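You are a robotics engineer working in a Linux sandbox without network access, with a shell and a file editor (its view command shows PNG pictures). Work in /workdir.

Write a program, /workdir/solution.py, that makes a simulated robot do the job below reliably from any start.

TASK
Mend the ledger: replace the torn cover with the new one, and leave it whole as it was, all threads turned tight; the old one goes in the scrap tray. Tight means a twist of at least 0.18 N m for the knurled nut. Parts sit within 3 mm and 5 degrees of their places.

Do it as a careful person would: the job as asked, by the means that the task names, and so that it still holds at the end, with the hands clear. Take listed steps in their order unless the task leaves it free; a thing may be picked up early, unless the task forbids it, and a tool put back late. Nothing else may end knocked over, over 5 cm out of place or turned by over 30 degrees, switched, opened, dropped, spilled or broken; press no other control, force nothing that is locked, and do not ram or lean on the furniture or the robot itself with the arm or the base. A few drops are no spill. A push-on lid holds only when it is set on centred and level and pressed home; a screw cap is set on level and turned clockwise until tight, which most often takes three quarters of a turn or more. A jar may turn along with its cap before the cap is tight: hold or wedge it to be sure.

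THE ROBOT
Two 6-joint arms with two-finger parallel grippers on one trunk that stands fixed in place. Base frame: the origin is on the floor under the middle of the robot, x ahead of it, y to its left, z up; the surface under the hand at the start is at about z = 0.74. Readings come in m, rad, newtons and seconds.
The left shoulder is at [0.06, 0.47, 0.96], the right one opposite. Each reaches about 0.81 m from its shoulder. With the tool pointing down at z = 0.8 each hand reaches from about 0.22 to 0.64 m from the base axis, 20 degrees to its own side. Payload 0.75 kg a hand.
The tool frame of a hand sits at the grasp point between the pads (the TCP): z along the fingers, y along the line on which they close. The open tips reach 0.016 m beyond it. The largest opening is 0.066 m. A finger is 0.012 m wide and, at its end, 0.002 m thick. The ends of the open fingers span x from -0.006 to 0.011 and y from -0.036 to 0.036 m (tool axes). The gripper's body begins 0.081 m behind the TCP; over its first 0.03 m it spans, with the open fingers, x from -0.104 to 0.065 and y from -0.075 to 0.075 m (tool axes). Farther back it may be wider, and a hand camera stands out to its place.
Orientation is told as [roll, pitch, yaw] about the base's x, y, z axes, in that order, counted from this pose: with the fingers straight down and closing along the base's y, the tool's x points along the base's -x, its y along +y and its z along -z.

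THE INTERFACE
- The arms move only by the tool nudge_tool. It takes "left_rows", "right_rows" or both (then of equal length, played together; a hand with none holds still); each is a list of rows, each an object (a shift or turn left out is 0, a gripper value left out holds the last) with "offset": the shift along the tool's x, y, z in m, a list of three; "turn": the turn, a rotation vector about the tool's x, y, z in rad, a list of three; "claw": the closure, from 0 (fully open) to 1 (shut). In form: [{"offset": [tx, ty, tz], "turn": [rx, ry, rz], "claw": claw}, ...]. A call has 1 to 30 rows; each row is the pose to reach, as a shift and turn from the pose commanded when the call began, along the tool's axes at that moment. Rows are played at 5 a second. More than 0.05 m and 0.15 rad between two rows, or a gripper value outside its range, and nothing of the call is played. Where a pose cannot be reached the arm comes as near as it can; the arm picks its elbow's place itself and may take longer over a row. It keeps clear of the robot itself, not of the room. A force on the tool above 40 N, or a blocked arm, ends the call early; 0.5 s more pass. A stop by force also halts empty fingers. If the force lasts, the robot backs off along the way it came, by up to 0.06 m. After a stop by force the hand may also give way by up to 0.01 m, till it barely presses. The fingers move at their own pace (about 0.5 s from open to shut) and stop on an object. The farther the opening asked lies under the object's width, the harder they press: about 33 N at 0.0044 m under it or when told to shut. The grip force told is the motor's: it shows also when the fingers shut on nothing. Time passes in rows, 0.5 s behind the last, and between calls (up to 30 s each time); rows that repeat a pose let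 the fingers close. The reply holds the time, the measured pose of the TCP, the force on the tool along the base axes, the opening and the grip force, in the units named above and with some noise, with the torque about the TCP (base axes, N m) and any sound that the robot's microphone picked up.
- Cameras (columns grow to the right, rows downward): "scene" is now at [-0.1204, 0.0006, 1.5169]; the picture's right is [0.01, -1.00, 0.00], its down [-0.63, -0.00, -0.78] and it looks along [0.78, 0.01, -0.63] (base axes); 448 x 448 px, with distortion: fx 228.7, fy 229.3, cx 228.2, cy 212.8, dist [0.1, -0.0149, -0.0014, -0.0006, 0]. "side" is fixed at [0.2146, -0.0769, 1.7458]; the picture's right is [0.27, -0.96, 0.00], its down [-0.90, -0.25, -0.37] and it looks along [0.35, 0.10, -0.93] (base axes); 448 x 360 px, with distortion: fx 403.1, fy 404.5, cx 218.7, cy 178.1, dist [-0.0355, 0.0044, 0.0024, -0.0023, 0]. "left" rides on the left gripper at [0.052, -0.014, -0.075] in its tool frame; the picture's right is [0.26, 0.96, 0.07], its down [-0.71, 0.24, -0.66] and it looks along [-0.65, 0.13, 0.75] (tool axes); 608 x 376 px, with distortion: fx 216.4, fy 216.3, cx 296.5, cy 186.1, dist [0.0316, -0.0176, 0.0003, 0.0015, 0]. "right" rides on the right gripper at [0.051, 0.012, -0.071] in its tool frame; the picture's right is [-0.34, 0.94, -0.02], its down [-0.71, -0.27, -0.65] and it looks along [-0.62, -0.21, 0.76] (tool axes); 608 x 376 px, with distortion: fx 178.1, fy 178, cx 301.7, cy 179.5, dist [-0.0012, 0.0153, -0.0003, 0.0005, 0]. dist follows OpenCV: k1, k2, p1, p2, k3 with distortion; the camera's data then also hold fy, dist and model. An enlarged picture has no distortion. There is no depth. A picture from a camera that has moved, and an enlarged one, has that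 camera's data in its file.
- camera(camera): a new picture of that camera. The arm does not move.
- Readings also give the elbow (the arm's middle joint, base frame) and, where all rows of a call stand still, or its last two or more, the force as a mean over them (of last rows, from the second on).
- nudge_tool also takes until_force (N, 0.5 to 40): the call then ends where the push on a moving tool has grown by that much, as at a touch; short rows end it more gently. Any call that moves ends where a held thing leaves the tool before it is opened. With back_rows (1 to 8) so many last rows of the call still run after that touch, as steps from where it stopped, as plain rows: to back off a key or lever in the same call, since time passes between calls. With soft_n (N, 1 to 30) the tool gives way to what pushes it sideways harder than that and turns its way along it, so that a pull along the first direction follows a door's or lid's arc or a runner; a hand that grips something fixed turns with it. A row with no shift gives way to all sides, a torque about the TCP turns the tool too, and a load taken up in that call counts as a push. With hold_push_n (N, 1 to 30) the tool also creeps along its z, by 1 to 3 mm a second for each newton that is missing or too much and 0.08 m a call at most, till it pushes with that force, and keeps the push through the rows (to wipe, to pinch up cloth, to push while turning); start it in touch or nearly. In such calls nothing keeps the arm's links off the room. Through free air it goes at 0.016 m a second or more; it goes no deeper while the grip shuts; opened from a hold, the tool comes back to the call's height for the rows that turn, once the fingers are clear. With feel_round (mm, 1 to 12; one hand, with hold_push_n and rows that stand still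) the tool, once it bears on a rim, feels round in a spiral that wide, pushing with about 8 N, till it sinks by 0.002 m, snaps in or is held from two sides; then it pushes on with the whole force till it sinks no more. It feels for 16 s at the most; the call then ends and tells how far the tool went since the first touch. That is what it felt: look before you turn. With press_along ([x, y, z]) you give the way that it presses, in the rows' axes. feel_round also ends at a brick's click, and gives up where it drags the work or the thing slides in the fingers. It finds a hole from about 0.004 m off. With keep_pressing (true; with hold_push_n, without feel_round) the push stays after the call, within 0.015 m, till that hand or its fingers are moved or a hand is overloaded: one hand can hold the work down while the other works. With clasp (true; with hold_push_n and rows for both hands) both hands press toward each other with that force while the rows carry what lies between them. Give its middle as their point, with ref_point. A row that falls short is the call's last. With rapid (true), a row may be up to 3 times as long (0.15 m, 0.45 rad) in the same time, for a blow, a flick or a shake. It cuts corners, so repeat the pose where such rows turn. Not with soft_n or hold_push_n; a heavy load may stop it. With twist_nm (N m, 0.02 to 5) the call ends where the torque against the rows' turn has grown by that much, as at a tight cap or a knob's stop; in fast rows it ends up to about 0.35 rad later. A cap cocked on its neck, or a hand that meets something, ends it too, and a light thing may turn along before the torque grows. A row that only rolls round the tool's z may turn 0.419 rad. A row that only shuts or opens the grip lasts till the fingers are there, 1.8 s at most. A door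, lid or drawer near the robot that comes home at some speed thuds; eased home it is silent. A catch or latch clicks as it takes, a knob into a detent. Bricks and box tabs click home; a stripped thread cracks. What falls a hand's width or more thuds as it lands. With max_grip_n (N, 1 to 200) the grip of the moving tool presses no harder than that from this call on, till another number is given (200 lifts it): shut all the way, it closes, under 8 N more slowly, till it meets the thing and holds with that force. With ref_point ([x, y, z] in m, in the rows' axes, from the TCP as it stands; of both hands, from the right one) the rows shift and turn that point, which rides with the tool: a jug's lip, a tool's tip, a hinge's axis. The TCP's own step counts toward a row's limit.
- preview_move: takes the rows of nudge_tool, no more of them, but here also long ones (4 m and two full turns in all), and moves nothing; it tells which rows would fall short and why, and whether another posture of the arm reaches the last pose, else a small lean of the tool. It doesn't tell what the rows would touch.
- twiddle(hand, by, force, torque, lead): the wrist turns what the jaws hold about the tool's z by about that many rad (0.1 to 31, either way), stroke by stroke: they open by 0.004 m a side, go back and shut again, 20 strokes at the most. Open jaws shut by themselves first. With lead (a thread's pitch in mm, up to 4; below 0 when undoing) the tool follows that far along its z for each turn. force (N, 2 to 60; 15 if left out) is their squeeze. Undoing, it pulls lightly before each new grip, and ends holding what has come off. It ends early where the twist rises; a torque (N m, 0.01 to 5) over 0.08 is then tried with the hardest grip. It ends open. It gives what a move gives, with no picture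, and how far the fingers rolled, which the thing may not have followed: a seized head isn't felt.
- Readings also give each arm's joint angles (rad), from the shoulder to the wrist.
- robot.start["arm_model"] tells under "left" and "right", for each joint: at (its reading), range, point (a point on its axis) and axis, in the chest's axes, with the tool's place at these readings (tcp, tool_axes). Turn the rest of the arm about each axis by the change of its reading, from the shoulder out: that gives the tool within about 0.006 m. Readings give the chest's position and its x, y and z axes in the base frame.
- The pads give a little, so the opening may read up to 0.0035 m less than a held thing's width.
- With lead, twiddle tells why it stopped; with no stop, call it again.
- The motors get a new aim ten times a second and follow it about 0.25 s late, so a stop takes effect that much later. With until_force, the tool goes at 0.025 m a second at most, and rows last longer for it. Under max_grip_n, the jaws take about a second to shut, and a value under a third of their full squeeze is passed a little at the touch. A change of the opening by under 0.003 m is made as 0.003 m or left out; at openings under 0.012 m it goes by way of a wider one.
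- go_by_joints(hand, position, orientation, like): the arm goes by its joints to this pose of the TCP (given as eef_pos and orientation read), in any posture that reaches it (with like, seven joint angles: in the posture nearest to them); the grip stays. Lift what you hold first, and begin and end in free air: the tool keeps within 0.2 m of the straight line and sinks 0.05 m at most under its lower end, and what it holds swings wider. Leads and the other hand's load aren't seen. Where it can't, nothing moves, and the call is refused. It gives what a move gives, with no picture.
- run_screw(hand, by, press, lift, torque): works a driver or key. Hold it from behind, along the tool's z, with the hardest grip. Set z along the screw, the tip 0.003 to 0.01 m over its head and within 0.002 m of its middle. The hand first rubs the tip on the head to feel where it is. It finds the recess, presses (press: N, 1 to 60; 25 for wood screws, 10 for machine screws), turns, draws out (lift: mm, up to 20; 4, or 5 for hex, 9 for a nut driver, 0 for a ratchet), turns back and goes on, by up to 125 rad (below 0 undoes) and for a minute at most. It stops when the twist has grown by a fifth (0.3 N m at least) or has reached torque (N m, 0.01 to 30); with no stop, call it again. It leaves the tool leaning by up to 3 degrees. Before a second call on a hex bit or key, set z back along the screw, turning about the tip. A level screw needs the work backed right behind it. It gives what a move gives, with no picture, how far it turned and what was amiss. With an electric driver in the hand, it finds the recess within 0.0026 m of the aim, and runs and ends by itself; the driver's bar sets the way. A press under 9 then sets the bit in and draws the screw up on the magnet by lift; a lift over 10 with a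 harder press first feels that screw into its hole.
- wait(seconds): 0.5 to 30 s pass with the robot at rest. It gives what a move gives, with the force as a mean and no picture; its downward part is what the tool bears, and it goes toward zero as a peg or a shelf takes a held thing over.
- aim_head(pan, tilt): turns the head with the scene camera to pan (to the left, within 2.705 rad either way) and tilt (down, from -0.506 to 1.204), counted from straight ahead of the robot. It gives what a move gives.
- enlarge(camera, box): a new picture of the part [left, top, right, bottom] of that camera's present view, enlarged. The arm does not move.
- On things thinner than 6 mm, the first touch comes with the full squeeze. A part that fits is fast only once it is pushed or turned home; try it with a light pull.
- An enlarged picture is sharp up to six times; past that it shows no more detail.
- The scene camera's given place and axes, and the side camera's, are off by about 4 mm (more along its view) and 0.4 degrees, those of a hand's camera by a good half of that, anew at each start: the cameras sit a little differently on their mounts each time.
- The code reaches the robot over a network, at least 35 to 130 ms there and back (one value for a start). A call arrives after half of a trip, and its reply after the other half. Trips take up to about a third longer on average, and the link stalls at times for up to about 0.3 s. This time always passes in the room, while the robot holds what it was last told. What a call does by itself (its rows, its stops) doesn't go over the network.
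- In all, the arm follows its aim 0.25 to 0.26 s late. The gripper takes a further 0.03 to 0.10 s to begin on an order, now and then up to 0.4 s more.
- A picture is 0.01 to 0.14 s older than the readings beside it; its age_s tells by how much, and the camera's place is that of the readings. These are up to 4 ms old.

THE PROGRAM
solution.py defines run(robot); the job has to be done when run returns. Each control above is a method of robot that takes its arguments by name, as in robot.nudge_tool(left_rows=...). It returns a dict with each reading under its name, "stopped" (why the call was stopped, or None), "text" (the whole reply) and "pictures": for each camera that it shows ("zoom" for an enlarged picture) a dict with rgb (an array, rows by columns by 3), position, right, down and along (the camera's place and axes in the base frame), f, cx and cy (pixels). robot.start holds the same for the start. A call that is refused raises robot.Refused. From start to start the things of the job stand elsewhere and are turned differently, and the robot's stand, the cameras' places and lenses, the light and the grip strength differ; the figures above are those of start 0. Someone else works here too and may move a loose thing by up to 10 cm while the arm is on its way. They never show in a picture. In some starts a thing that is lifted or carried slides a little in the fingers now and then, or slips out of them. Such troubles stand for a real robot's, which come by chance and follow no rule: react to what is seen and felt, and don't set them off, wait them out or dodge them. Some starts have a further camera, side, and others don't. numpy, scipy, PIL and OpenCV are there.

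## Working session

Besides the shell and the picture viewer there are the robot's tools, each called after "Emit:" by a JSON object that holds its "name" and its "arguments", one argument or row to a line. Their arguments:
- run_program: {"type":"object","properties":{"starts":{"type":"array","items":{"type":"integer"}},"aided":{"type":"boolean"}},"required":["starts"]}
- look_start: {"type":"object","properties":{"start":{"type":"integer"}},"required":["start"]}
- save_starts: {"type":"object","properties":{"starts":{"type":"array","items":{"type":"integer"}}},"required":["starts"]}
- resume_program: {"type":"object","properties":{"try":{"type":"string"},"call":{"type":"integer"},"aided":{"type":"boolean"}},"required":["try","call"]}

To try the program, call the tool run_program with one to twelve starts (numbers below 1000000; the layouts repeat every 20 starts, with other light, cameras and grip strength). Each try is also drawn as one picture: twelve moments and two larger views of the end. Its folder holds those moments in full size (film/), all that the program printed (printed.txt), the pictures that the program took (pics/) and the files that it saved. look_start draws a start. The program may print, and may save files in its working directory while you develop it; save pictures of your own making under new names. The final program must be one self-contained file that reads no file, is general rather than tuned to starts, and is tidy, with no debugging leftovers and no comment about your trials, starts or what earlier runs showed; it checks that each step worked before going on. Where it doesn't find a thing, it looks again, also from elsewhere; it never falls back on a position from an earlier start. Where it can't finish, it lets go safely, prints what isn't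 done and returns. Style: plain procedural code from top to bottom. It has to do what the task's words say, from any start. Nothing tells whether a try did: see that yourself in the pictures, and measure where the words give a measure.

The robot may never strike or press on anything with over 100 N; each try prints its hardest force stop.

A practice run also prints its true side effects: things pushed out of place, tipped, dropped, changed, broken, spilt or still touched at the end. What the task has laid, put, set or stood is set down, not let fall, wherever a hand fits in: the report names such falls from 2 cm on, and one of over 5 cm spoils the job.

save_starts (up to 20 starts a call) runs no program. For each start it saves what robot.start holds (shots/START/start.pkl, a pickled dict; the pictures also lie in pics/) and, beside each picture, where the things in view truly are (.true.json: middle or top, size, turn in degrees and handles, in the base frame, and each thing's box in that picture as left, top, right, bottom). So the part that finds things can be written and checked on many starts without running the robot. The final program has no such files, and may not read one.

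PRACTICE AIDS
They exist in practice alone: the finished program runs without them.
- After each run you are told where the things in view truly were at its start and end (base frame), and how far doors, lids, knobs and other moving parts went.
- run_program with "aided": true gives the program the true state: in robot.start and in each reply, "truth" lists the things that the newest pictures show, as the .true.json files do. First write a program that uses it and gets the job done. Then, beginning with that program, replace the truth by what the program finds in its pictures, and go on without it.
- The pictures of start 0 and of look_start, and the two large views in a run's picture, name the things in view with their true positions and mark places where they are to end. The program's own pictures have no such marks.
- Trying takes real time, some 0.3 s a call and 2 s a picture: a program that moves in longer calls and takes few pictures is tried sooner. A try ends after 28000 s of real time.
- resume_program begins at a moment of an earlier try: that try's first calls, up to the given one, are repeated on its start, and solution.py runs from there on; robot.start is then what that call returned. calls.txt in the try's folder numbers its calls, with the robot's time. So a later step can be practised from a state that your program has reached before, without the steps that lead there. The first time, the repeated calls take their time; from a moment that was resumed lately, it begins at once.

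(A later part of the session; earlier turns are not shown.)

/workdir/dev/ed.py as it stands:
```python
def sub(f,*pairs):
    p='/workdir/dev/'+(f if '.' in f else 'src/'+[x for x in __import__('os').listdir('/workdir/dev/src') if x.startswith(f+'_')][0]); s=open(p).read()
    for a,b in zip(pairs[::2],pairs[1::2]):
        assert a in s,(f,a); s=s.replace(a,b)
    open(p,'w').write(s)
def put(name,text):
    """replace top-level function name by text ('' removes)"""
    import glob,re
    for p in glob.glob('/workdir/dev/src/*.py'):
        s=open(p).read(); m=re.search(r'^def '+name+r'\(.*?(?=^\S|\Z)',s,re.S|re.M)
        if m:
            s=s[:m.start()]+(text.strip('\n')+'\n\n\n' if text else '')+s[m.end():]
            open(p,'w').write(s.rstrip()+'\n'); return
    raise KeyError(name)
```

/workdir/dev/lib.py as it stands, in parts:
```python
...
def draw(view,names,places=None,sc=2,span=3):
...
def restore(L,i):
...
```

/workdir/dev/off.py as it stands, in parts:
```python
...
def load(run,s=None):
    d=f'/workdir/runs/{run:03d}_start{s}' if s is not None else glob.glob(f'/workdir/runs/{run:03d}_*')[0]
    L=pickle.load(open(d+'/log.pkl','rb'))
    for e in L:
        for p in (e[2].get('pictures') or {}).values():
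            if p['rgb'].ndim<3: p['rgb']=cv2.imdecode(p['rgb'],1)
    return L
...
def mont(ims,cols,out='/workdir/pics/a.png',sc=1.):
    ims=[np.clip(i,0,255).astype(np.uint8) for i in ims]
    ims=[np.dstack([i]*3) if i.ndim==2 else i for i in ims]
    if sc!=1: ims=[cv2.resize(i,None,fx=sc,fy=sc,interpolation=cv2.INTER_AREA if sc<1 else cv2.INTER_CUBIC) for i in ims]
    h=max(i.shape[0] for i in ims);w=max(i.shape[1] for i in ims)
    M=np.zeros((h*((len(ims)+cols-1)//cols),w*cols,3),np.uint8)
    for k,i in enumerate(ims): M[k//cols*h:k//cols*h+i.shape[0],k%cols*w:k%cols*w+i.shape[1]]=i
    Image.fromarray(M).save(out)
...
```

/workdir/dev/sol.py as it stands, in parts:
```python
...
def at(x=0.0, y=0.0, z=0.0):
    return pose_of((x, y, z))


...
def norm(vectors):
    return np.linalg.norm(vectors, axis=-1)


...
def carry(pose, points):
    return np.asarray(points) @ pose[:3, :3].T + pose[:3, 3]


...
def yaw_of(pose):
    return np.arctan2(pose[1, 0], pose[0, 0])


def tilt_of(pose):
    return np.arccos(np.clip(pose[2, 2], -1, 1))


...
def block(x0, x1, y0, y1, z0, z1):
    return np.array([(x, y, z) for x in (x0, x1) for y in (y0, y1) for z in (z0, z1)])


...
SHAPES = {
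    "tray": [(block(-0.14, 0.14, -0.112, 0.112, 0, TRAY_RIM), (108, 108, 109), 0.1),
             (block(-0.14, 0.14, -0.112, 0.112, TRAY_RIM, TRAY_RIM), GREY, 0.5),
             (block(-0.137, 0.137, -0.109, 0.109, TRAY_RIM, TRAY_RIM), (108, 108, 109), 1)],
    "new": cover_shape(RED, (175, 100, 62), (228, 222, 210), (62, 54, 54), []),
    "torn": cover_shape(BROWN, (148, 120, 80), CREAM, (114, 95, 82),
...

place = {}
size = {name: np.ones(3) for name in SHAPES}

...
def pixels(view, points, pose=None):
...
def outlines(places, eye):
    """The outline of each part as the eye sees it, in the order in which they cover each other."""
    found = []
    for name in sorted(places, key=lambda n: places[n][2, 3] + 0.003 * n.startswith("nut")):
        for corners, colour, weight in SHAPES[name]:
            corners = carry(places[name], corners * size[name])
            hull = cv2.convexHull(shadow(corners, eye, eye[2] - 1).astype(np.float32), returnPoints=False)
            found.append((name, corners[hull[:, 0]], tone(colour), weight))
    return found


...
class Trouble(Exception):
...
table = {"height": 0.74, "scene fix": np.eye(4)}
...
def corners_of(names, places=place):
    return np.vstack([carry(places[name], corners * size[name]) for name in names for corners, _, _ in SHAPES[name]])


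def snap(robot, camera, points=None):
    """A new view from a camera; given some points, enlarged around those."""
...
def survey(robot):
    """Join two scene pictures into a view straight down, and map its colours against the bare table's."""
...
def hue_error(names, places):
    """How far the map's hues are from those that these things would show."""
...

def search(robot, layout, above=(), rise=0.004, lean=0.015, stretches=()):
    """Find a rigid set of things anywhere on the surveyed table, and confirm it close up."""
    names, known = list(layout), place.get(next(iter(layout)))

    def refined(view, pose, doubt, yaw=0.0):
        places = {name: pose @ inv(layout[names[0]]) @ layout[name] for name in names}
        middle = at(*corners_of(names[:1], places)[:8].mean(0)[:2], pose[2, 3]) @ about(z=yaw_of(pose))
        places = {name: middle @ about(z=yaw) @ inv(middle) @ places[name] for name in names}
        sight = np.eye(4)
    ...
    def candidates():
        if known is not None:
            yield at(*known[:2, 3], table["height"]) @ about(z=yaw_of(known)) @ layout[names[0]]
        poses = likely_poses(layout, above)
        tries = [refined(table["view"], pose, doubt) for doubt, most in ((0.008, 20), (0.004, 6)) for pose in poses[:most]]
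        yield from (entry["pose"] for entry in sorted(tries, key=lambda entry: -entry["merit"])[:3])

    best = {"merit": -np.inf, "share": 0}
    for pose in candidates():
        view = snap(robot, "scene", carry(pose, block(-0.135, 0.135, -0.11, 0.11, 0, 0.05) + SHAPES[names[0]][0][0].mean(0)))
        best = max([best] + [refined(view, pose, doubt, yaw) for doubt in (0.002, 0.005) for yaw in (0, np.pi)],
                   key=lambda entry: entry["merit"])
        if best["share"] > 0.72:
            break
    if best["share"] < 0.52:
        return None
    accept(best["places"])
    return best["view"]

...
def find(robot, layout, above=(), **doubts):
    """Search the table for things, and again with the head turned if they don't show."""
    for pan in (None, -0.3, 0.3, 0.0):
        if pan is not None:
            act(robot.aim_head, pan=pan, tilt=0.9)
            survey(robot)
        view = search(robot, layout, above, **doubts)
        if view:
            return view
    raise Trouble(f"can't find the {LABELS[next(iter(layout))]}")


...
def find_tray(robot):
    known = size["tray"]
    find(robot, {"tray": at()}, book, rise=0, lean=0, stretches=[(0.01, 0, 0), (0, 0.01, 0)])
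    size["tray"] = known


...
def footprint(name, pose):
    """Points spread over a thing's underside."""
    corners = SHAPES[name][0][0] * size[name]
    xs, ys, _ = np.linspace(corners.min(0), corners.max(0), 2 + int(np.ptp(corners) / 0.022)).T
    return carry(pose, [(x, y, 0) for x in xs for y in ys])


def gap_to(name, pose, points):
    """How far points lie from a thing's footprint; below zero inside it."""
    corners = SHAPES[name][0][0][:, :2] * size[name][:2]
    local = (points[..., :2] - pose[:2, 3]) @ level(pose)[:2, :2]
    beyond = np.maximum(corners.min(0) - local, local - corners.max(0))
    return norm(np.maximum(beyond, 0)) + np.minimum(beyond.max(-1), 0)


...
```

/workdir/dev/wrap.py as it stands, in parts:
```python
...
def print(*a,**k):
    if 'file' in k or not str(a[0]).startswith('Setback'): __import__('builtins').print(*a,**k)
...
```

```bash
cd /workdir/dev; cat lib.py | head -60; for s in 4 12; do grep -n "STEP put_nut_on\|STEP put_ledger" /workdir/runs/028_start$s/dbg.txt; done; cat /workdir/runs/028_start4/printed.txt | tail -30; ls /workdir/runs/028_start4
```

```text
import glob,pickle,time,sys
src=''.join(open(f).read() for f in sorted(glob.glob('/workdir/dev/src/*.py')))
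open('/workdir/dev/sol.py','w').write(src)
sys.dont_write_bytecode=True
import sol
from sol import *
from off import load,pics,mont,Image
np.set_printoptions(precision=4,suppress=True,linewidth=200)
def true_places(T,sizes=True):
    g=lambda n:[t for t in T if t['name']==n]
    out={}
    s=(g('torn cover')+g('new cover'))[0]['size'][1]/0.225
    if sizes:
        for n in size: size[n]=np.ones(3)*s
    for n,k in(('torn cover','torn'),('new cover','new')):
        for t in g(n): out[k]=at(*t['centre'])@about(z=np.radians(t['yaw']+90))@at(0,-0.064*s,-0.008*s)
    for t in g('back board'): out['ledger']=at(*t['centre'])@about(z=np.radians(t['yaw']+90))@at(0,-0.064*s,-t['size'][2]/2)
    for i,t in enumerate(sorted(g('knurled nut'),key=lambda t:t['centre'][0])): out[f'nut{i}']=at(*t['centre'])@at(z=-0.0075*s)
    for t in g('scrap tray'):
        if 'top' in t:
            out['tray']=at(*t['top'])@at(z=-0.004)@about(z=np.radians(t['yaw']+90))
            if sizes: size['tray']=np.array([t['size'][1]/0.274,t['size'][0]/0.218,1])
    return out
def draw(view,names,places=None,sc=2,span=3):
    places=place if places is None else places
    im=np.clip(np.exp(view['tone'])-15,0,255); im[view['clear']<.5]+=(0,0,50); im=cv2.resize(np.clip(im,0,255).astype(np.uint8),None,fx=sc,fy=sc,interpolation=cv2.INTER_CUBIC)
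    e=expected_edges(view,names,places)
    if len(e['point']):
        g,f=match_edges(view,e,span)
        for p,gg,ff in zip(pixels(view,e['point']),g,f):
            cv2.circle(im,tuple((((p+.5)*sc-.5)*16).astype(int)),18,(0,255,0) if ff and abs(gg)<1 else (0,120,255) if ff else (255,0,255),-1,cv2.LINE_AA,4)
    return im
def hv(L,i,hand):
    for e in L[:i]:
        readings.update({k:v for k,v in e[2].items() if k.startswith(('left_','right_'))})
    return hand_view(hand,list(L[i][2]['pictures'].values())[0])
def rgb(view):
    im=np.clip(np.exp(view['tone'])-15,0,255); im[view['clear']<.5]+=(0,0,60); return im
def restore(L,i):
    for e in L[:i+1]:
        readings.update({k:v for k,v in e[2].items() if k.startswith(('left_','right_'))})
    st=L[i][3] or L[i-1][3]
    for k,v in st.items():
        g=getattr(sol,k)
        if isinstance(g,list): g[:]=v
        else:
            if k!='table': g.clear()
            g.update(v)
def wire(view,names,places=None,sc=1):
    places=place if places is None else places
    im=cv2.resize(np.clip(rgb(view),0,255).astype(np.uint8),None,fx=sc,fy=sc,interpolation=cv2.INTER_CUBIC)
    for n,ring,_,_ in outlines({n:places[n] for n in names},view['pose'][:3,3]):
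        cv2.polylines(im,[(((pixels(view,ring)+.5)*sc-.5)*16).astype(np.int32)],True,(0,255,255),1,cv2.LINE_AA,4)
    return im
221:413 t561 STEP put_nut_on nut0
233:442 t601 STEP put_nut_on nut0
245:473 t639 STEP put_nut_on nut0
274:577 t830 STEP put_nut_on nut1
299:668 t1005 STEP put_nut_on nut1
323:735 t1103 STEP put_ledger_back
334:757 t1130 STEP put_ledger_back
170:389 t537 STEP put_nut_on nut0
196:489 t732 STEP put_nut_on nut0
214:533 t789 STEP put_nut_on nut1
246:652 t1031 STEP put_nut_on nut1
267:709 t1128 STEP put_nut_on nut1
287:762 t1201 STEP put_nut_on nut1
301:790 t1238 STEP put_nut_on nut1
315:819 t1277 STEP put_nut_on nut1
332:841 t1302 STEP put_nut_on nut1
Setback: the first post's tip isn't where it should be
Setback: the first post's tip isn't where it should be
Setback: the right hand was stopped: stopped in row 13 (right hand): the held thing left the tool; the commanded pose is now the measured one
calls.txt
dbg.txt
film
film.png
fits
log.pkl
pics
printed.txt
solution.py
```

```bash
cd /workdir/dev; cat > vm.py <<'E'
from lib import *
r,s,a,b=map(int,sys.argv[1:5]); L=load(r,s)
for i in range(a,min(b+1,len(L))):
    n,kw,rep,_=L[i]; who=rep.get('who','')
    if n=='nudge_tool' and 'roll' in who or (n=='nudge_tool' and 'tighten' in who):
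        print(i,'>'.join(who.split('>')[-2:]),len(kw['right_rows']),'q6',rep['right_joint angles'][6],'F',np.round(rep['right_ft_force']).astype(int),'M',rep['right_moment'],'w',round(rep['right_gripper_width']*1e3,1),rep['right_grasp_force'],(rep['stopped'] or '')[:90])
E
python vm.py 28 4 500 577; echo; python vm.py 28 12 440 533; echo;  python vm.py 28 12 690 762
```

```text
519 wind_up>roll 12 q6 -2.857 F [ 2  4 -2] M [-0.04, 0.02, -0.05] w 44.0 0.0 
522 stroke>roll 20 q6 2.843 F [0 1 0] M [0.1, -0.04, 0.11] w 26.0 12.0 
523 wind_up>roll 20 q6 -2.845 F [ 0  0 -2] M [0.14, -0.09, -0.18] w 44.3 0.1 
527 stroke>roll 20 q6 2.836 F [0 1 0] M [0.07, -0.19, 0.12] w 25.4 11.5 
528 wind_up>roll 20 q6 -2.845 F [-2 -2  0] M [0.06, -0.01, -0.12] w 44.0 0.0 
532 stroke>roll 20 q6 2.845 F [ 2  2 -1] M [0.08, 0.12, 0.12] w 25.4 12.2 
533 wind_up>roll 20 q6 -2.848 F [ 1  1 -2] M [0.13, -0.08, -0.13] w 44.0 0.1 
537 stroke>roll 20 q6 2.85 F [-1 -1  1] M [0.22, 0.07, 0.06] w 25.4 12.0 
538 wind_up>roll 20 q6 -2.852 F [-5 -4  0] M [0.1, -0.04, -0.11] w 44.0 0.0 
542 stroke>roll 20 q6 2.84 F [ 0 -2  0] M [0.13, -0.07, 0.14] w 25.4 11.9 
543 wind_up>roll 20 q6 -2.852 F [ 4  5 -2] M [-0.11, 0.0, -0.1] w 44.0 0.0 
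548 stroke>roll 20 q6 2.843 F [2 2 0] M [0.11, 0.06, 0.16] w 25.4 12.2 
549 wind_up>roll 20 q6 -2.843 F [-2 -2 -1] M [0.12, -0.08, -0.13] w 44.0 0.1 
553 stroke>roll 30 q6 2.251 F [ 2  1 -1] M [-0.11, -0.03, 0.3] w 26.0 14.2 
554 stroke>roll 3 q6 2.841 F [-2 -2  0] M [0.08, -0.12, 0.22] w 26.4 13.6 
555 wind_up>roll 20 q6 -2.843 F [ 1  2 -2] M [0.13, -0.08, -0.12] w 43.7 0.0 
559 stroke>roll 30 q6 -2.567 F [2 2 1] M [-0.09, 0.14, -0.2] w 26.0 12.4 stopped in row 7 (right hand): the torque grew by the amount asked; the commanded pose is 
572 wind_up>roll 5 q6 -0.295 F [-3 -2  0] M [-0.14, 0.06, -0.05] w 44.3 0.1 
575 tighten>roll 28 q6 0.068 F [3 3 0] M [-0.04, 0.27, 0.0] w 25.1 33.1 stopped in row 20 (right hand): the torque grew by the amount asked; the commanded pose is
576 tighten>roll 6 q6 0.131 F [ 1 -1  2] M [0.08, -0.04, 0.42] w 25.1 32.9 
577 let_go>set_opening 4 q6 0.133 F [1 0 0] M [-0.09, 0.12, -0.15] w 44.0 0.0 

441 stroke>roll 20 q6 2.845 F [-5 -6 -2] M [0.06, -0.03, 0.15] w 25.3 12.2 
442 wind_up>roll 20 q6 -2.852 F [1 4 0] M [-0.04, 0.03, -0.11] w 43.9 0.1 
447 stroke>roll 20 q6 2.84 F [-1 -2 -1] M [-0.08, -0.03, 0.14] w 25.3 12.0 
448 wind_up>roll 20 q6 -2.847 F [ 1  2 -1] M [-0.04, 0.09, -0.12] w 43.9 0.2 
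455 stroke>roll 20 q6 2.845 F [2 3 0] M [0.14, -0.02, 0.1] w 25.3 12.3 
456 wind_up>roll 20 q6 -2.847 F [ 0  0 -1] M [0.09, -0.01, -0.16] w 44.4 0.1 
460 stroke>roll 20 q6 2.847 F [-2 -4 -2] M [0.1, -0.06, 0.17] w 24.9 12.3 
461 wind_up>roll 20 q6 -2.848 F [-3 -3  0] M [0.13, -0.02, -0.15] w 44.5 0.1 
465 stroke>roll 20 q6 2.848 F [-4 -5  0] M [-0.02, 0.06, 0.11] w 24.9 11.4 
466 wind_up>roll 20 q6 -2.845 F [ 0  1 -1] M [0.08, -0.01, -0.14] w 44.5 0.1 
470 stroke>roll 20 q6 2.841 F [-4 -5  0] M [0.18, -0.09, 0.15] w 24.9 11.2 
471 wind_up>roll 20 q6 -2.852 F [-1  0  0] M [0.04, -0.1, -0.05] w 44.5 0.0 
474 stroke>roll 30 q6 2.251 F [-1 -1  2] M [0.02, -0.01, 0.2] w 24.8 12.4 
475 stroke>roll 3 q6 2.843 F [1 0 2] M [0.06, -0.02, 0.16] w 24.8 12.4 
476 wind_up>roll 20 q6 -2.852 F [-2 -2  0] M [0.07, 0.0, -0.05] w 44.5 0.1 
480 stroke>roll 30 q6 2.258 F [2 2 0] M [0.03, -0.1, 0.19] w 25.2 12.7 
481 stroke>roll 3 q6 2.845 F [1 2 0] M [-0.09, 0.01, 0.29] w 24.9 12.2 
482 wind_up>roll 20 q6 -2.847 F [-2 -3  0] M [0.11, -0.01, -0.11] w 44.5 0.1 
486 stroke>roll 30 q6 -1.234 F [-2 -2  0] M [0.07, 0.0, 0.06] w 0.0 25.5 stopped in row 13 (right hand): the held thing left the tool; the commanded pose is now th
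511 wind_up>roll 12 q6 -2.845 F [ 0  0 -1] M [0.06, 0.01, -0.16] w 44.1 0.0 
514 stroke>roll 30 q6 -2.765 F [-1 -1 -1] M [0.14, 0.05, -0.15] w 25.2 13.4 stopped in row 7 (right hand): the torque grew by the amount asked; the commanded pose is 
528 wind_up>roll 5 q6 -0.297 F [ 6  9 -1] M [-0.06, 0.04, -0.09] w 44.5 0.0 
531 tighten>roll 29 q6 -0.002 F [4 7 2] M [-0.2, 0.15, -0.19] w 24.4 33.4 stopped in row 18 (right hand): the torque grew by the amount asked; the commanded pose is
532 tighten>roll 6 q6 0.058 F [0 0 0] M [0.01, 0.05, 0.51] w 24.4 33.2 
533 let_go>set_opening 4 q6 0.058 F [-2 -2 -1] M [-0.08, 0.02, -0.06] w 44.5 0.1 

694 wind_up>roll 5 q6 -0.297 F [-9 -8  0] M [0.03, -0.05, -0.07] w 44.5 0.0 
697 settle>creep 2 q6 -0.291 F [-12 -11   2] M [0.12, -0.02, 0.07] w 44.5 0.0 
698 settle>creep 2 q6 -0.297 F [-4 -4 -2] M [-0.04, -0.02, -0.12] w 44.5 0.0 
699 tighten>roll 28 q6 0.29 F [-8 -8 -1] M [0.08, 0.04, 0.47] w 24.4 32.9 
700 tighten>roll 6 q6 0.353 F [-1 -2  0] M [0.11, -0.07, 0.55] w 24.6 33.5 
701 let_go>set_opening 4 q6 0.353 F [ 6  5 -1] M [-0.06, 0.05, -0.01] w 43.7 0.1 
702 wind_up>roll 13 q6 -2.847 F [ 1  1 -1] M [0.02, 0.08, -0.13] w 43.7 0.0 
706 stroke>roll 30 q6 -0.546 F [-8 -7  0] M [0.03, -0.09, -0.04] w 0.0 22.9 stopped in row 16 (right hand): the held thing left the tool; the commanded pose is now th
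731 wind_up>roll 12 q6 -2.847 F [-3 -2  0] M [-0.12, 0.03, -0.09] w 43.7 0.0 
734 stroke>roll 30 q6 -2.831 F [3 3 0] M [0.0, 0.04, -0.19] w 25.2 12.3 stopped in row 6 (right hand): the torque grew by the amount asked; the commanded pose is 
748 wind_up>roll 5 q6 -0.302 F [3 2 0] M [-0.12, 0.03, -0.1] w 43.7 0.1 
751 settle>creep 2 q6 -0.304 F [-14 -13   1] M [0.0, -0.09, 0.02] w 43.7 0.1 
752 tighten>roll 29 q6 0.284 F [-13 -13   0] M [0.11, -0.08, 0.53] w 24.4 33.0 
753 tighten>roll 6 q6 0.354 F [-15 -15  -1] M [0.23, 0.01, 0.52] w 24.6 33.1 
754 let_go>set_opening 4 q6 0.356 F [-6 -6 -1] M [0.1, -0.01, 0.01] w 43.7 0.2 
755 wind_up>roll 13 q6 -2.845 F [-6 -5  0] M [0.08, -0.01, -0.12] w 43.7 0.1 
759 stroke>roll 30 q6 -1.339 F [-8 -9 -1] M [0.06, -0.12, -0.07] w 5.3 0.0 stopped in row 13 (right hand): the held thing left the tool; the commanded pose is now th
```

```bash
cd /workdir/dev; cat t5.py | head -40; for s in 0 14; do grep -n -A12 "STEP scrap" /workdir/runs/028_start$s/dbg.txt | grep -E "STEP|TROU" | head; done; cat t8.py t9.py | head -60
```

```text
from lib import *
BOOK=book
class Fake:
    def __init__(s,P): s.P=P; s.next=0
    def camera(s,camera): return {'pictures':{'scene':s.P[0][2]}}
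    def enlarge(s,camera,box): s.n+=1; return {'pictures':{'zoom':s.P[s.next or s.n][2]}}
ims=[]
for s in [int(a) for a in sys.argv[1:]] or list(range(20))+[22,25]:
    L=load(4 if s<10 else 9,s); P=pics(L); T=true_places(L[P[0][0]][2]['truth']); S0=dict(size)
    for n in size: size[n]=np.ones(3)
    place.clear(); r=Fake(P); r.n=0; survey(r); o=f'{s}'; t=time.time()
    for k,n in((3,'torn'),(4,'new'),(5,'tray')):
        r.next=k; r.n=0
        if k==3: v=search(r,{n:on_ledger(n) for n in BOOK},rise=0,stretches=[(.04,)*3]); size['new']=size['torn']
        if k==4: v=search(r,{'new':at()},BOOK,lean=0)
        if k==5: v=search(r,{'tray':at()},BOOK+['new'],0,0,[(.04,0,0),(0,.04,0)])
        if v: d=inv(T[n])@place[n]; o+=f' | {r.n} {(d[:3,3]*1e3).round(0)} {np.degrees(turn_of(d)[2]).round(1)}'
        else: o+=' | FAIL'; place.update({m:T[m] for m in (BOOK if k==3 else [n])})
    y=cv2.blur(table["map"]@np.float32([0,1,-1]),(3,3)); st=cv2.connectedComponentsWithStats(cv2.morphologyEx(np.uint8(y>.55),cv2.MORPH_OPEN,np.ones((3,3)))); o+=str([(int(a[4]),round(float(y[st[1]==k].max()),1)) for k,a in enumerate(st[2]) if k and table["top"][int(st[3][k][1]),int(st[3][k][0])]]); table["map"][st[1]>0]=(1,-1,1)
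    ims.append((table['map']*150+128+(table['bare']&table['top'])[...,None]*np.array([0,60,0])-60*(table['top']==0)[...,None])[::-1,::-1])
    print(o,round(time.time()-t))
mont(ims[:20],4)
169:316 t436 STEP scrap_torn_cover
186:364 t499 STEP scrap_torn_cover
234:398 t527 STEP scrap_torn_cover
257:419 t548 STEP scrap_torn_cover
293:445 t570 STEP scrap_torn_cover
332:475 t596 STEP scrap_torn_cover
355:497 t621 STEP scrap_torn_cover
193:326 t451 STEP scrap_torn_cover
210:374 t519 STEP scrap_torn_cover
246:404 t550 STEP scrap_torn_cover
278:430 t573 STEP scrap_torn_cover
301:453 t598 STEP scrap_torn_cover
317:475 t623 STEP scrap_torn_cover
388:522 t661 STEP scrap_torn_cover
from lib import *
for r,s in((21,7),(22,7)):
    L=load(r,s)
    for i,e in enumerate(L):
        if e[2].get('stopped') and 'torque' in e[2]['stopped']:
            print('--',r,i,e[2]['stopped'][:30])
            prev=None
            for k in range(i,min(i+8,len(L))):
                if L[k][0]=='go_by_joints': break
                if 'right_rows' not in L[k][1]: continue
                restore(L,k); q=joints_for('right',read_pose('right')); c=joints_for('right',command['right'])
                print(k,L[k][2].get('who','').split('>')[-1][:6],(hand_pose('right')[:3,3]*1e3).round(1),'lead',((c-q+sag(q))*1e3).round().astype(int),'dq',None if prev is None else ((q-prev)*1e3).round().astype(int),round(opening('right')*1e3,1),L[k][2]['right_moment'][2]); prev=q
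from lib import *
class Fake:
    def __init__(s,P): s.P=P; s.n=0
    def camera(s,camera): return {'pictures':{'scene':s.P[0][2]}}
    def enlarge(s,camera,box): s.n+=1; return {'pictures':{'zoom':s.P[s.n][2]}}
for s in list(range(20))+[22,25]:
    L=load(4 if s<10 else 9,s); P=pics(L); T=true_places(L[P[0][0]][2]['truth']); survey(Fake(P)); eye=table['view']['pose'][:3,3]
    o=str(s)
    for w in ([0,1,-1],[-.2,1.2,-1],[0,1.2,-1]):
        yellow=cv2.blur(table['map']@np.float32(w),(5,5))
        ring=np.sort([np.roll(yellow,np.rint(8*np.array([np.cos(a),np.sin(a)])).astype(int),(0,1)) for a in np.arange(16)*np.pi/8],0)[-3]
        sc=yellow-np.maximum(ring,0)
        pk=np.argwhere((sc==cv2.dilate(sc,np.ones((7,7))))&(sc>.02)&(table['top']>0)); xy=MAP_CORNER+CELL*pk; v=sc[tuple(pk.T)]
        d=np.array([norm(xy-shadow(T[n][:3,3]+.007*UP,eye,.74)) for n in('nut0','nut1')])
        o+=f' | {v[d[0]<.025].max():.2f} {v[d[1]<.025].max():.2f} x {v[(d.min(0)>.025)&(xy[:,1]>-.5)&(xy[:,1]<.3)&(xy[:,0]<.72)].max(initial=0):.2f}'
    print(o)
```

```bash
cd /workdir/dev; cat > e.py <<'E'
from ed import *
sub('c','''sorted(places, key=lambda n: places[n][2, 3] + 0.003 * n.startswith("nut"))''','''sorted(places, key=lambda n: places[n][2, 3] + LAYER.get(n, 0))''')
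sub('b','''place = {}
''','''# Things hide each other in the order of their heights with this added.
LAYER = {"tray": -0.1, "ledger": 0.018, "torn": 0.008, "nut0": 0.003, "nut1": 0.003, "post0": -0.02, "post1": -0.02}

place = {}
''')
E
sed -i 's/, "post0": -0.02, "post1": -0.02//' e.py; python e.py
cat > t10.py <<'E'
from lib import *
class Fake:
    def __init__(s,L,a,b): s.P=[(e[0],e[1],list(e[2]['pictures'].values())[0]) for e in L[a:b] if e[1].get('camera')=='scene']
    def camera(s,camera): return {'pictures':{'scene':s.P[0][2]}}
    def enlarge(s,camera,box):
        return {'pictures':{'zoom':min([p for p in s.P if p[0]=='enlarge'],key=lambda p:norm(np.subtract(p[1]['box'],box)))[2]}}
ims=[]
F=sol.fit
def fit(v,n,w,p):
    r=F(v,n,w,p)
    if v[0] is not table['view']: print('    ',round(r[1],2),round(r[2]),(r[0][n[0]][:3,3]*1e3).round(),np.degrees([yaw_of(r[0][n[0]]),tilt_of(r[0][n[0]])]).round(1))
    return r
sol.fit=fit
for s in (0,14,4,5,12,18):
    L=load(28,s); a=[i for i,e in enumerate(L) if 'lay_in_tray>let_go' in e[2].get('who','')][0]
    hs=[i for i in range(a,len(L)) if L[i][0]=='aim_head']+[len(L)]
    restore(L,hs[0]); r=Fake(L,hs[0],hs[1]); survey(r); print(s,(place['torn'][:3,3]*1e3).round(),table['height'])
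    find_tray(r); v=search(r,{'torn':at(z=0.02)},rise=0.02,lean=0.06)
    c=footprint('torn',place['torn']); print(bool(v),gap_to('tray',place['tray'],c).max(),c[:,2].max()-table['height'])
    ims.append(draw(v or snap(r,'scene',corners_of(['torn'])),['torn'],sc=1))
mont(ims,3)
E
python t10.py
```

```text
0 [542. 329. 741.] 0.7355727616135447
     0.95 152 [535. 278. 736.] [175.   0.]
     0.95 152 [535. 278. 736.] [-5.  0.]
     0.95 152 [535. 278. 736.] [175.   0.]
     0.95 152 [535. 278. 736.] [-5.  0.]
     0.63 232 [554. 336. 727.] [175.7   1.6]
     0.54 174 [528. 185. 752.] [-6.2  5.6]
     0.65 234 [552. 335. 728.] [175.    1.5]
     0.55 174 [528. 185. 752.] [-6.2  5.6]
     0.66 233 [552. 336. 728.] [175.    1.5]
     0.55 174 [535. 190. 735.] [-4.9  0.8]
     0.66 233 [552. 336. 728.] [175.    1.5]
     0.56 176 [535. 190. 735.] [-4.9  0.8]
     0.66 233 [552. 336. 728.] [175.    1.5]
     0.55 174 [535. 190. 735.] [-4.9  0.8]
     0.66 233 [552. 336. 728.] [175.    1.5]
     0.55 176 [535. 190. 735.] [-4.9  0.7]
     0.52 250 [491. 346. 799.] [176.7   3.3]
     0.39 179 [505. 208. 770.] [-3.   4.2]
     0.51 250 [491. 345. 800.] [176.7   3.3]
     0.4 180 [504. 206. 778.] [-3.8  1.6]
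True -0.015086989642768875 -0.003057773311914147
14 [580. 281. 739.] 0.7361213712465376
     0.94 123 [561. 236. 736.] [158.   0.]
     0.94 123 [561. 236. 736.] [-22.   0.]
     0.94 123 [561. 236. 736.] [158.   0.]
     0.94 123 [561. 236. 736.] [-22.   0.]
     0.68 181 [582. 283. 738.] [157.9   0.4]
     0.35 144 [490. 142. 786.] [-22.6   4.7]
     0.69 181 [583. 283. 737.] [157.8   0.4]
     0.37 142 [496. 146. 777.] [-19.4   6.1]
     0.69 182 [584. 283. 736.] [157.8   0.5]
     0.38 144 [488. 143. 786.] [-20.9   5.4]
     0.69 182 [584. 283. 736.] [157.8   0.4]
     0.37 144 [489. 143. 785.] [-20.1   5.8]
     0.69 182 [584. 283. 736.] [157.8   0.4]
     0.34 144 [491. 144. 783.] [-20.8   5.1]
     0.69 182 [584. 283. 736.] [157.8   0.5]
     0.38 144 [490. 143. 783.] [-20.4   5.6]
     0.49 87 [ 433. -162.  761.] [178.5   1.7]
     0.39 120 [ 415. -286.  793.] [-2.9  9.2]
     0.61 86 [ 442. -165.  749.] [179.1   2.7]
     1.0 109 [ 465. -288.  734.] [-1.6  0.1]
True -0.021965955378948437 0.0011096360168900699
4 [404. 471. 741.] 0.7366114598164817
     0.91 116 [430. 430. 737.] [-151.6    0. ]
     0.91 116 [430. 430. 737.] [28.4  0. ]
     0.91 116 [430. 430. 737.] [-151.6    0. ]
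     0.91 116 [430. 430. 737.] [28.4  0. ]
     0.7 161 [401. 473. 750.] [-151.5    0.2]
     0.52 155 [459. 341. 771.] [28.5  6.2]
     0.71 161 [401. 473. 751.] [-151.6    0.2]
     0.49 182 [494. 345. 737.] [28.5  3.1]
     0.69 152 [403. 473. 753.] [-151.1    3.1]
     0.5 155 [459. 341. 771.] [28.5  6.3]
     0.7 158 [401. 473. 751.] [-151.6    0.2]
     0.41 158 [484. 338. 747.] [28.9  2.1]
     0.71 161 [401. 473. 751.] [-151.6    0.2]
     0.55 153 [458. 340. 768.] [28.5  8.5]
     0.71 162 [401. 473. 751.] [-151.6    0.2]
     0.53 156 [459. 341. 773.] [28.5  5.9]
     0.71 161 [401. 473. 751.] [-151.6    0.2]
     0.56 151 [458. 340. 768.] [28.5  8.6]
     0.71 155 [401. 473. 751.] [-151.7    0.3]
     0.52 156 [459. 341. 772.] [28.5  5.9]
True -0.007612038060267515 0.014554597406591485
5 [444. 269. 741.] 0.7368169201238233
     0.96 180 [460. 216. 737.] [18.  0.]
     0.96 180 [460. 216. 737.] [-162.    0.]
     0.96 180 [460. 216. 737.] [18.  0.]
     0.96 180 [460. 216. 737.] [-162.    0.]
     0.4 174 [449. 273. 746.] [-161.8    7.5]
     0.55 181 [462. 121. 785.] [18.2  1.7]
     0.7 174 [444. 271. 739.] [-161.7    0.7]
     0.54 181 [462. 121. 785.] [18.2  1.5]
     0.69 174 [444. 271. 739.] [-161.7    0.7]
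     0.56 180 [460. 119. 780.] [17.6  2.9]
     0.71 174 [444. 271. 738.] [-161.7    0.8]
     0.52 181 [460. 119. 783.] [17.8  1.4]
     0.56 166 [372. 188. 731.] [-71.8   5.7]
     0.28 222 [514. 235. 740.] [108.    1.3]
     0.57 166 [373. 189. 731.] [-71.9   7.2]
     0.29 222 [500. 231. 741.] [108.5   2.6]
     0.77 12 [ 515. -241.  726.] [-166.7    5.3]
     0.08 64 [ 549. -387.  726.] [13.1  3.7]
     0.3 156 [ 510. -242.  727.] [-167.     3.9]
     0.05 56 [ 551. -386.  724.] [12.4  2.3]
True -0.021870258780927174 0.003791866903139929
12 [520. 294. 744.] 0.7399521581763324
     0.96 200 [507. 235. 740.] [-7.7  0. ]
     0.96 200 [507. 235. 740.] [172.3   0. ]
     0.96 200 [507. 235. 740.] [-7.7  0. ]
     0.96 200 [507. 235. 740.] [172.3   0. ]
     0.51 207 [533. 291. 741.] [173.2   4.1]
     0.42 145 [542. 173. 716.] [-9.   3.2]
     0.95 211 [516. 292. 744.] [171.6   0.3]
     0.63 151 [508. 169. 741.] [-11.    9.2]
True -0.02673570403586982 0.004766539903401368
18 [490. 212. 740.] 0.7364766112020383
     0.97 189 [459. 162. 736.] [-29.5   0. ]
     0.97 189 [459. 162. 736.] [150.5   0. ]
     0.97 189 [459. 162. 736.] [-29.5   0. ]
     0.97 189 [459. 162. 736.] [150.5   0. ]
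     0.81 194 [487. 213. 747.] [150.6   0.9]
     0.57 151 [396.  83. 784.] [-30.3   2.1]
     0.81 194 [487. 213. 746.] [150.6   0.9]
     0.6 140 [437. 104. 728.] [-30.8   3.5]
True -0.02921724674366981 0.010581435661182415
```

View /workdir/pics/a.png

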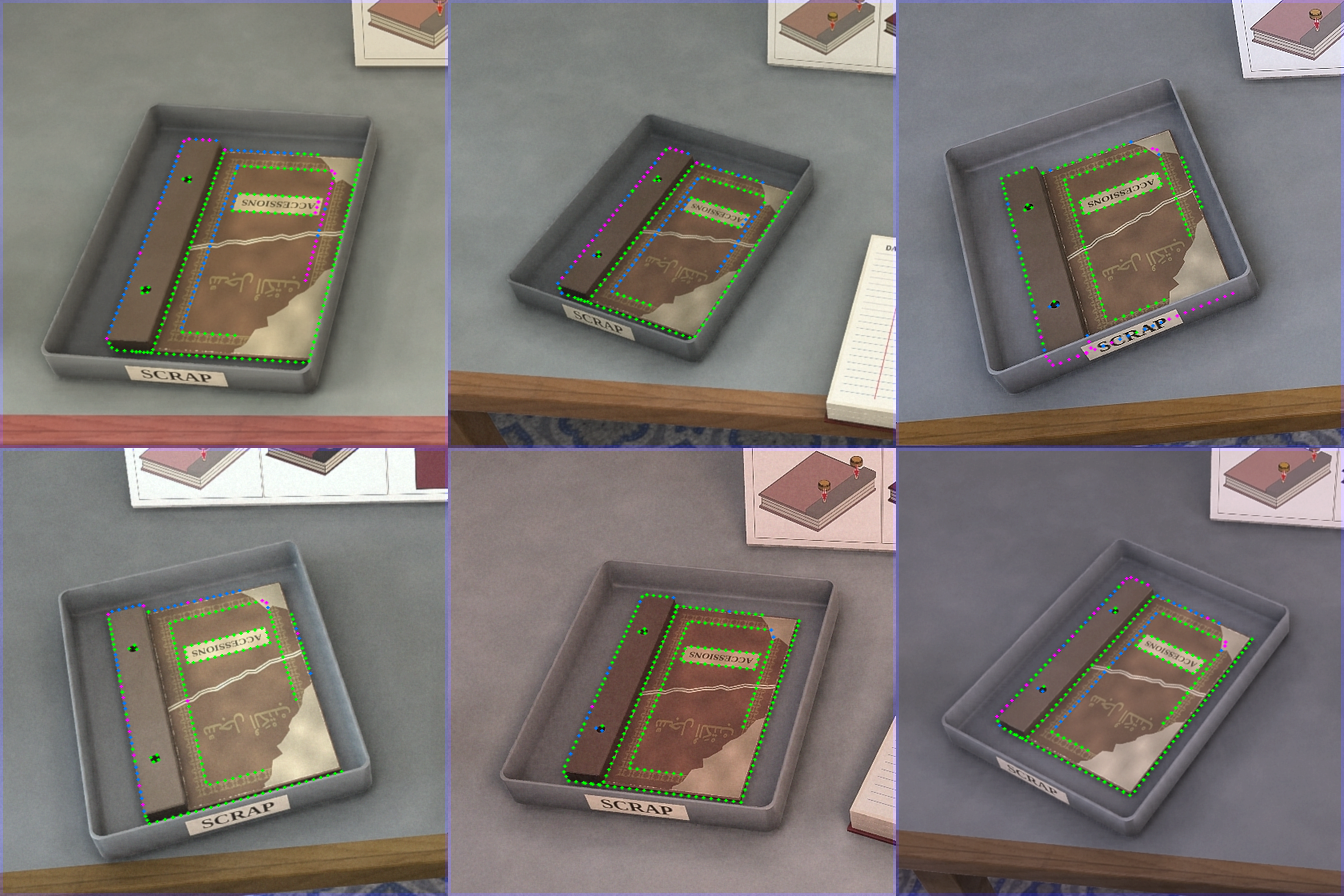

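```bash
cd /workdir/dev; cat > e.py <<'E'
from ed import *
sub('f','''def search(robot,''','''def close_view(robot, name, pose):
    """An enlarged scene picture of a thing, without what the tray's walls hide of it."""
    view = snap(robot, "scene", carry(pose, block(-0.135, 0.135, -0.11, 0.11, 0, 0.05) + SHAPES[name][0][0].mean(0)))
    if name == "torn" and "tray" in place:
        spots = pixels(view, corners_of(["tray"])).astype(np.int32)
        for wall in ([0, 1, 3, 2], [4, 5, 7, 6], [0, 1, 5, 4], [2, 3, 7, 6]):
            cv2.fillConvexPoly(view["clear"], spots[wall], 0)
        view["clear"] = cv2.erode(view["clear"], np.ones((9, 9)))
    return view


def search(robot,''','''        view = snap(robot, "scene", carry(pose, block(-0.135, 0.135, -0.11, 0.11, 0, 0.05) + SHAPES[names[0]][0][0].mean(0)))
''','''        view = close_view(robot, names[0], pose)
''','''        tries = [refined(table["view"], pose, doubt) for doubt, most in ((0.008, 20), (0.004, 6)) for pose in poses[:most]]
''','''        tries = [refined(table["view"], pose, 0.008) for pose in poses]
        tries += [refined(table["view"], pose, 0.004) for pose in poses[:6]]
''')
sub('t10.py','''.round(1))
    return r''','''.round(1),round(hue_error(n,r[0]),2))
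    return r''')
E
python e.py; python t10.py | grep -v " 0. \]\| 0.\]"
```

```text
0 [542. 329. 741.] 0.7355727616135447
     0.61 180 [529. 320. 763.] [174.3   3.7] 0.1
     0.39 118 [509. 174. 774.] [-5.2  2.5] 0.12
     0.8 200 [531. 326. 752.] [176.1   1.1] 0.08
     0.43 120 [521. 182. 760.] [-6.1  4.7] 0.12
True -0.0016362557123137805 0.017944159905640245
14 [580. 281. 739.] 0.7361213712465376
     0.68 154 [576. 280. 745.] [158.3   0.7] 0.08
     0.48 93 [519. 157. 763.] [-23.1   4.3] 0.12
     0.65 157 [555. 272. 769.] [159.9   4.2] 0.09
     0.5 92 [502. 148. 780.] [-22.1   1.4] 0.12
     0.68 154 [577. 281. 743.] [158.2   0.8] 0.08
     0.36 100 [512. 155. 762.] [-22.1   2.5] 0.11
     0.68 154 [577. 281. 744.] [158.3   0.8] 0.08
     0.44 100 [515. 155. 757.] [-20.6   3.5] 0.11
     0.68 155 [577. 281. 743.] [158.2   0.8] 0.08
     0.41 100 [525. 161. 747.] [-21.9   1.1] 0.11
     0.68 156 [578. 281. 743.] [158.2   0.8] 0.08
     0.45 102 [533. 165. 739.] [-21.8   0.7] 0.11
     0.49 87 [ 433. -162.  761.] [178.5   1.7] 0.28
     0.39 120 [ 415. -286.  793.] [-2.9  9.2] 0.26
     0.61 86 [ 442. -165.  749.] [179.1   2.7] 0.27
     1.0 109 [ 465. -288.  734.] [-1.6  0.1] 0.24
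True -0.01695475801252215 0.007723376876990651
4 [404. 471. 741.] 0.7366114598164817
     0.93 102 [401. 472. 751.] [-151.6    0.1] 0.08
     0.4 76 [444. 331. 791.] [28.1  1.9] 0.13
     0.3 74 [491. 354. 731.] [26.9  2.5] 0.12
True -0.007324938635227027 0.015064843216033075
5 [444. 269. 741.] 0.7368169201238233
     0.5 136 [444. 271. 747.] [-161.2    5.2] 0.13
     0.36 106 [479. 129. 765.] [18.3  7. ] 0.16
     0.66 140 [444. 270. 739.] [-161.6    1. ] 0.12
     0.36 92 [468. 124. 778.] [18.5  2.8] 0.16
     0.68 138 [444. 270. 738.] [-161.7    1. ] 0.12
     0.3 102 [465. 123. 774.] [18.7  2.9] 0.15
     0.67 138 [444. 270. 738.] [-161.7    1. ] 0.12
     0.32 98 [483. 127. 751.] [18.6  1.8] 0.15
     0.27 87 [377. 191. 726.] [-72.    6.4] 0.18
     0.26 176 [509. 236. 746.] [108.2   1.6] 0.18
     0.25 87 [377. 191. 725.] [-71.9   7.3] 0.18
     0.23 172 [524. 245. 739.] [108.1   3.7] 0.18
     0.77 12 [ 515. -241.  726.] [-166.7    5.3] 0.24
     0.08 64 [ 549. -387.  726.] [13.1  3.7] 0.2
     0.3 156 [ 510. -242.  727.] [-167.     3.9] 0.27
     0.05 56 [ 551. -386.  724.] [12.4  2.3] 0.2
True -0.021788699089551555 0.004726987186413956
12 [520. 294. 744.] 0.7399521581763324
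     0.55 192 [530. 290. 744.] [171.5   0.2] 0.11
     0.4 133 [543. 173. 714.] [-8.8  2.6] 0.12
     0.95 211 [516. 292. 744.] [171.6   0.3] 0.09
     0.64 136 [509. 170. 740.] [-11.    9.2] 0.12
True -0.02662982485437715 0.0045917108256258166
18 [490. 212. 740.] 0.7364766112020383
     0.81 194 [487. 213. 747.] [150.6   0.9] 0.09
     0.39 117 [402.  87. 779.] [-31.2   4.5] 0.13
     0.81 194 [487. 213. 746.] [150.6   0.9] 0.09
     0.37 122 [402.  87. 780.] [-31.4   4.8] 0.13
True -0.02921551903282532 0.010586620145584535
```

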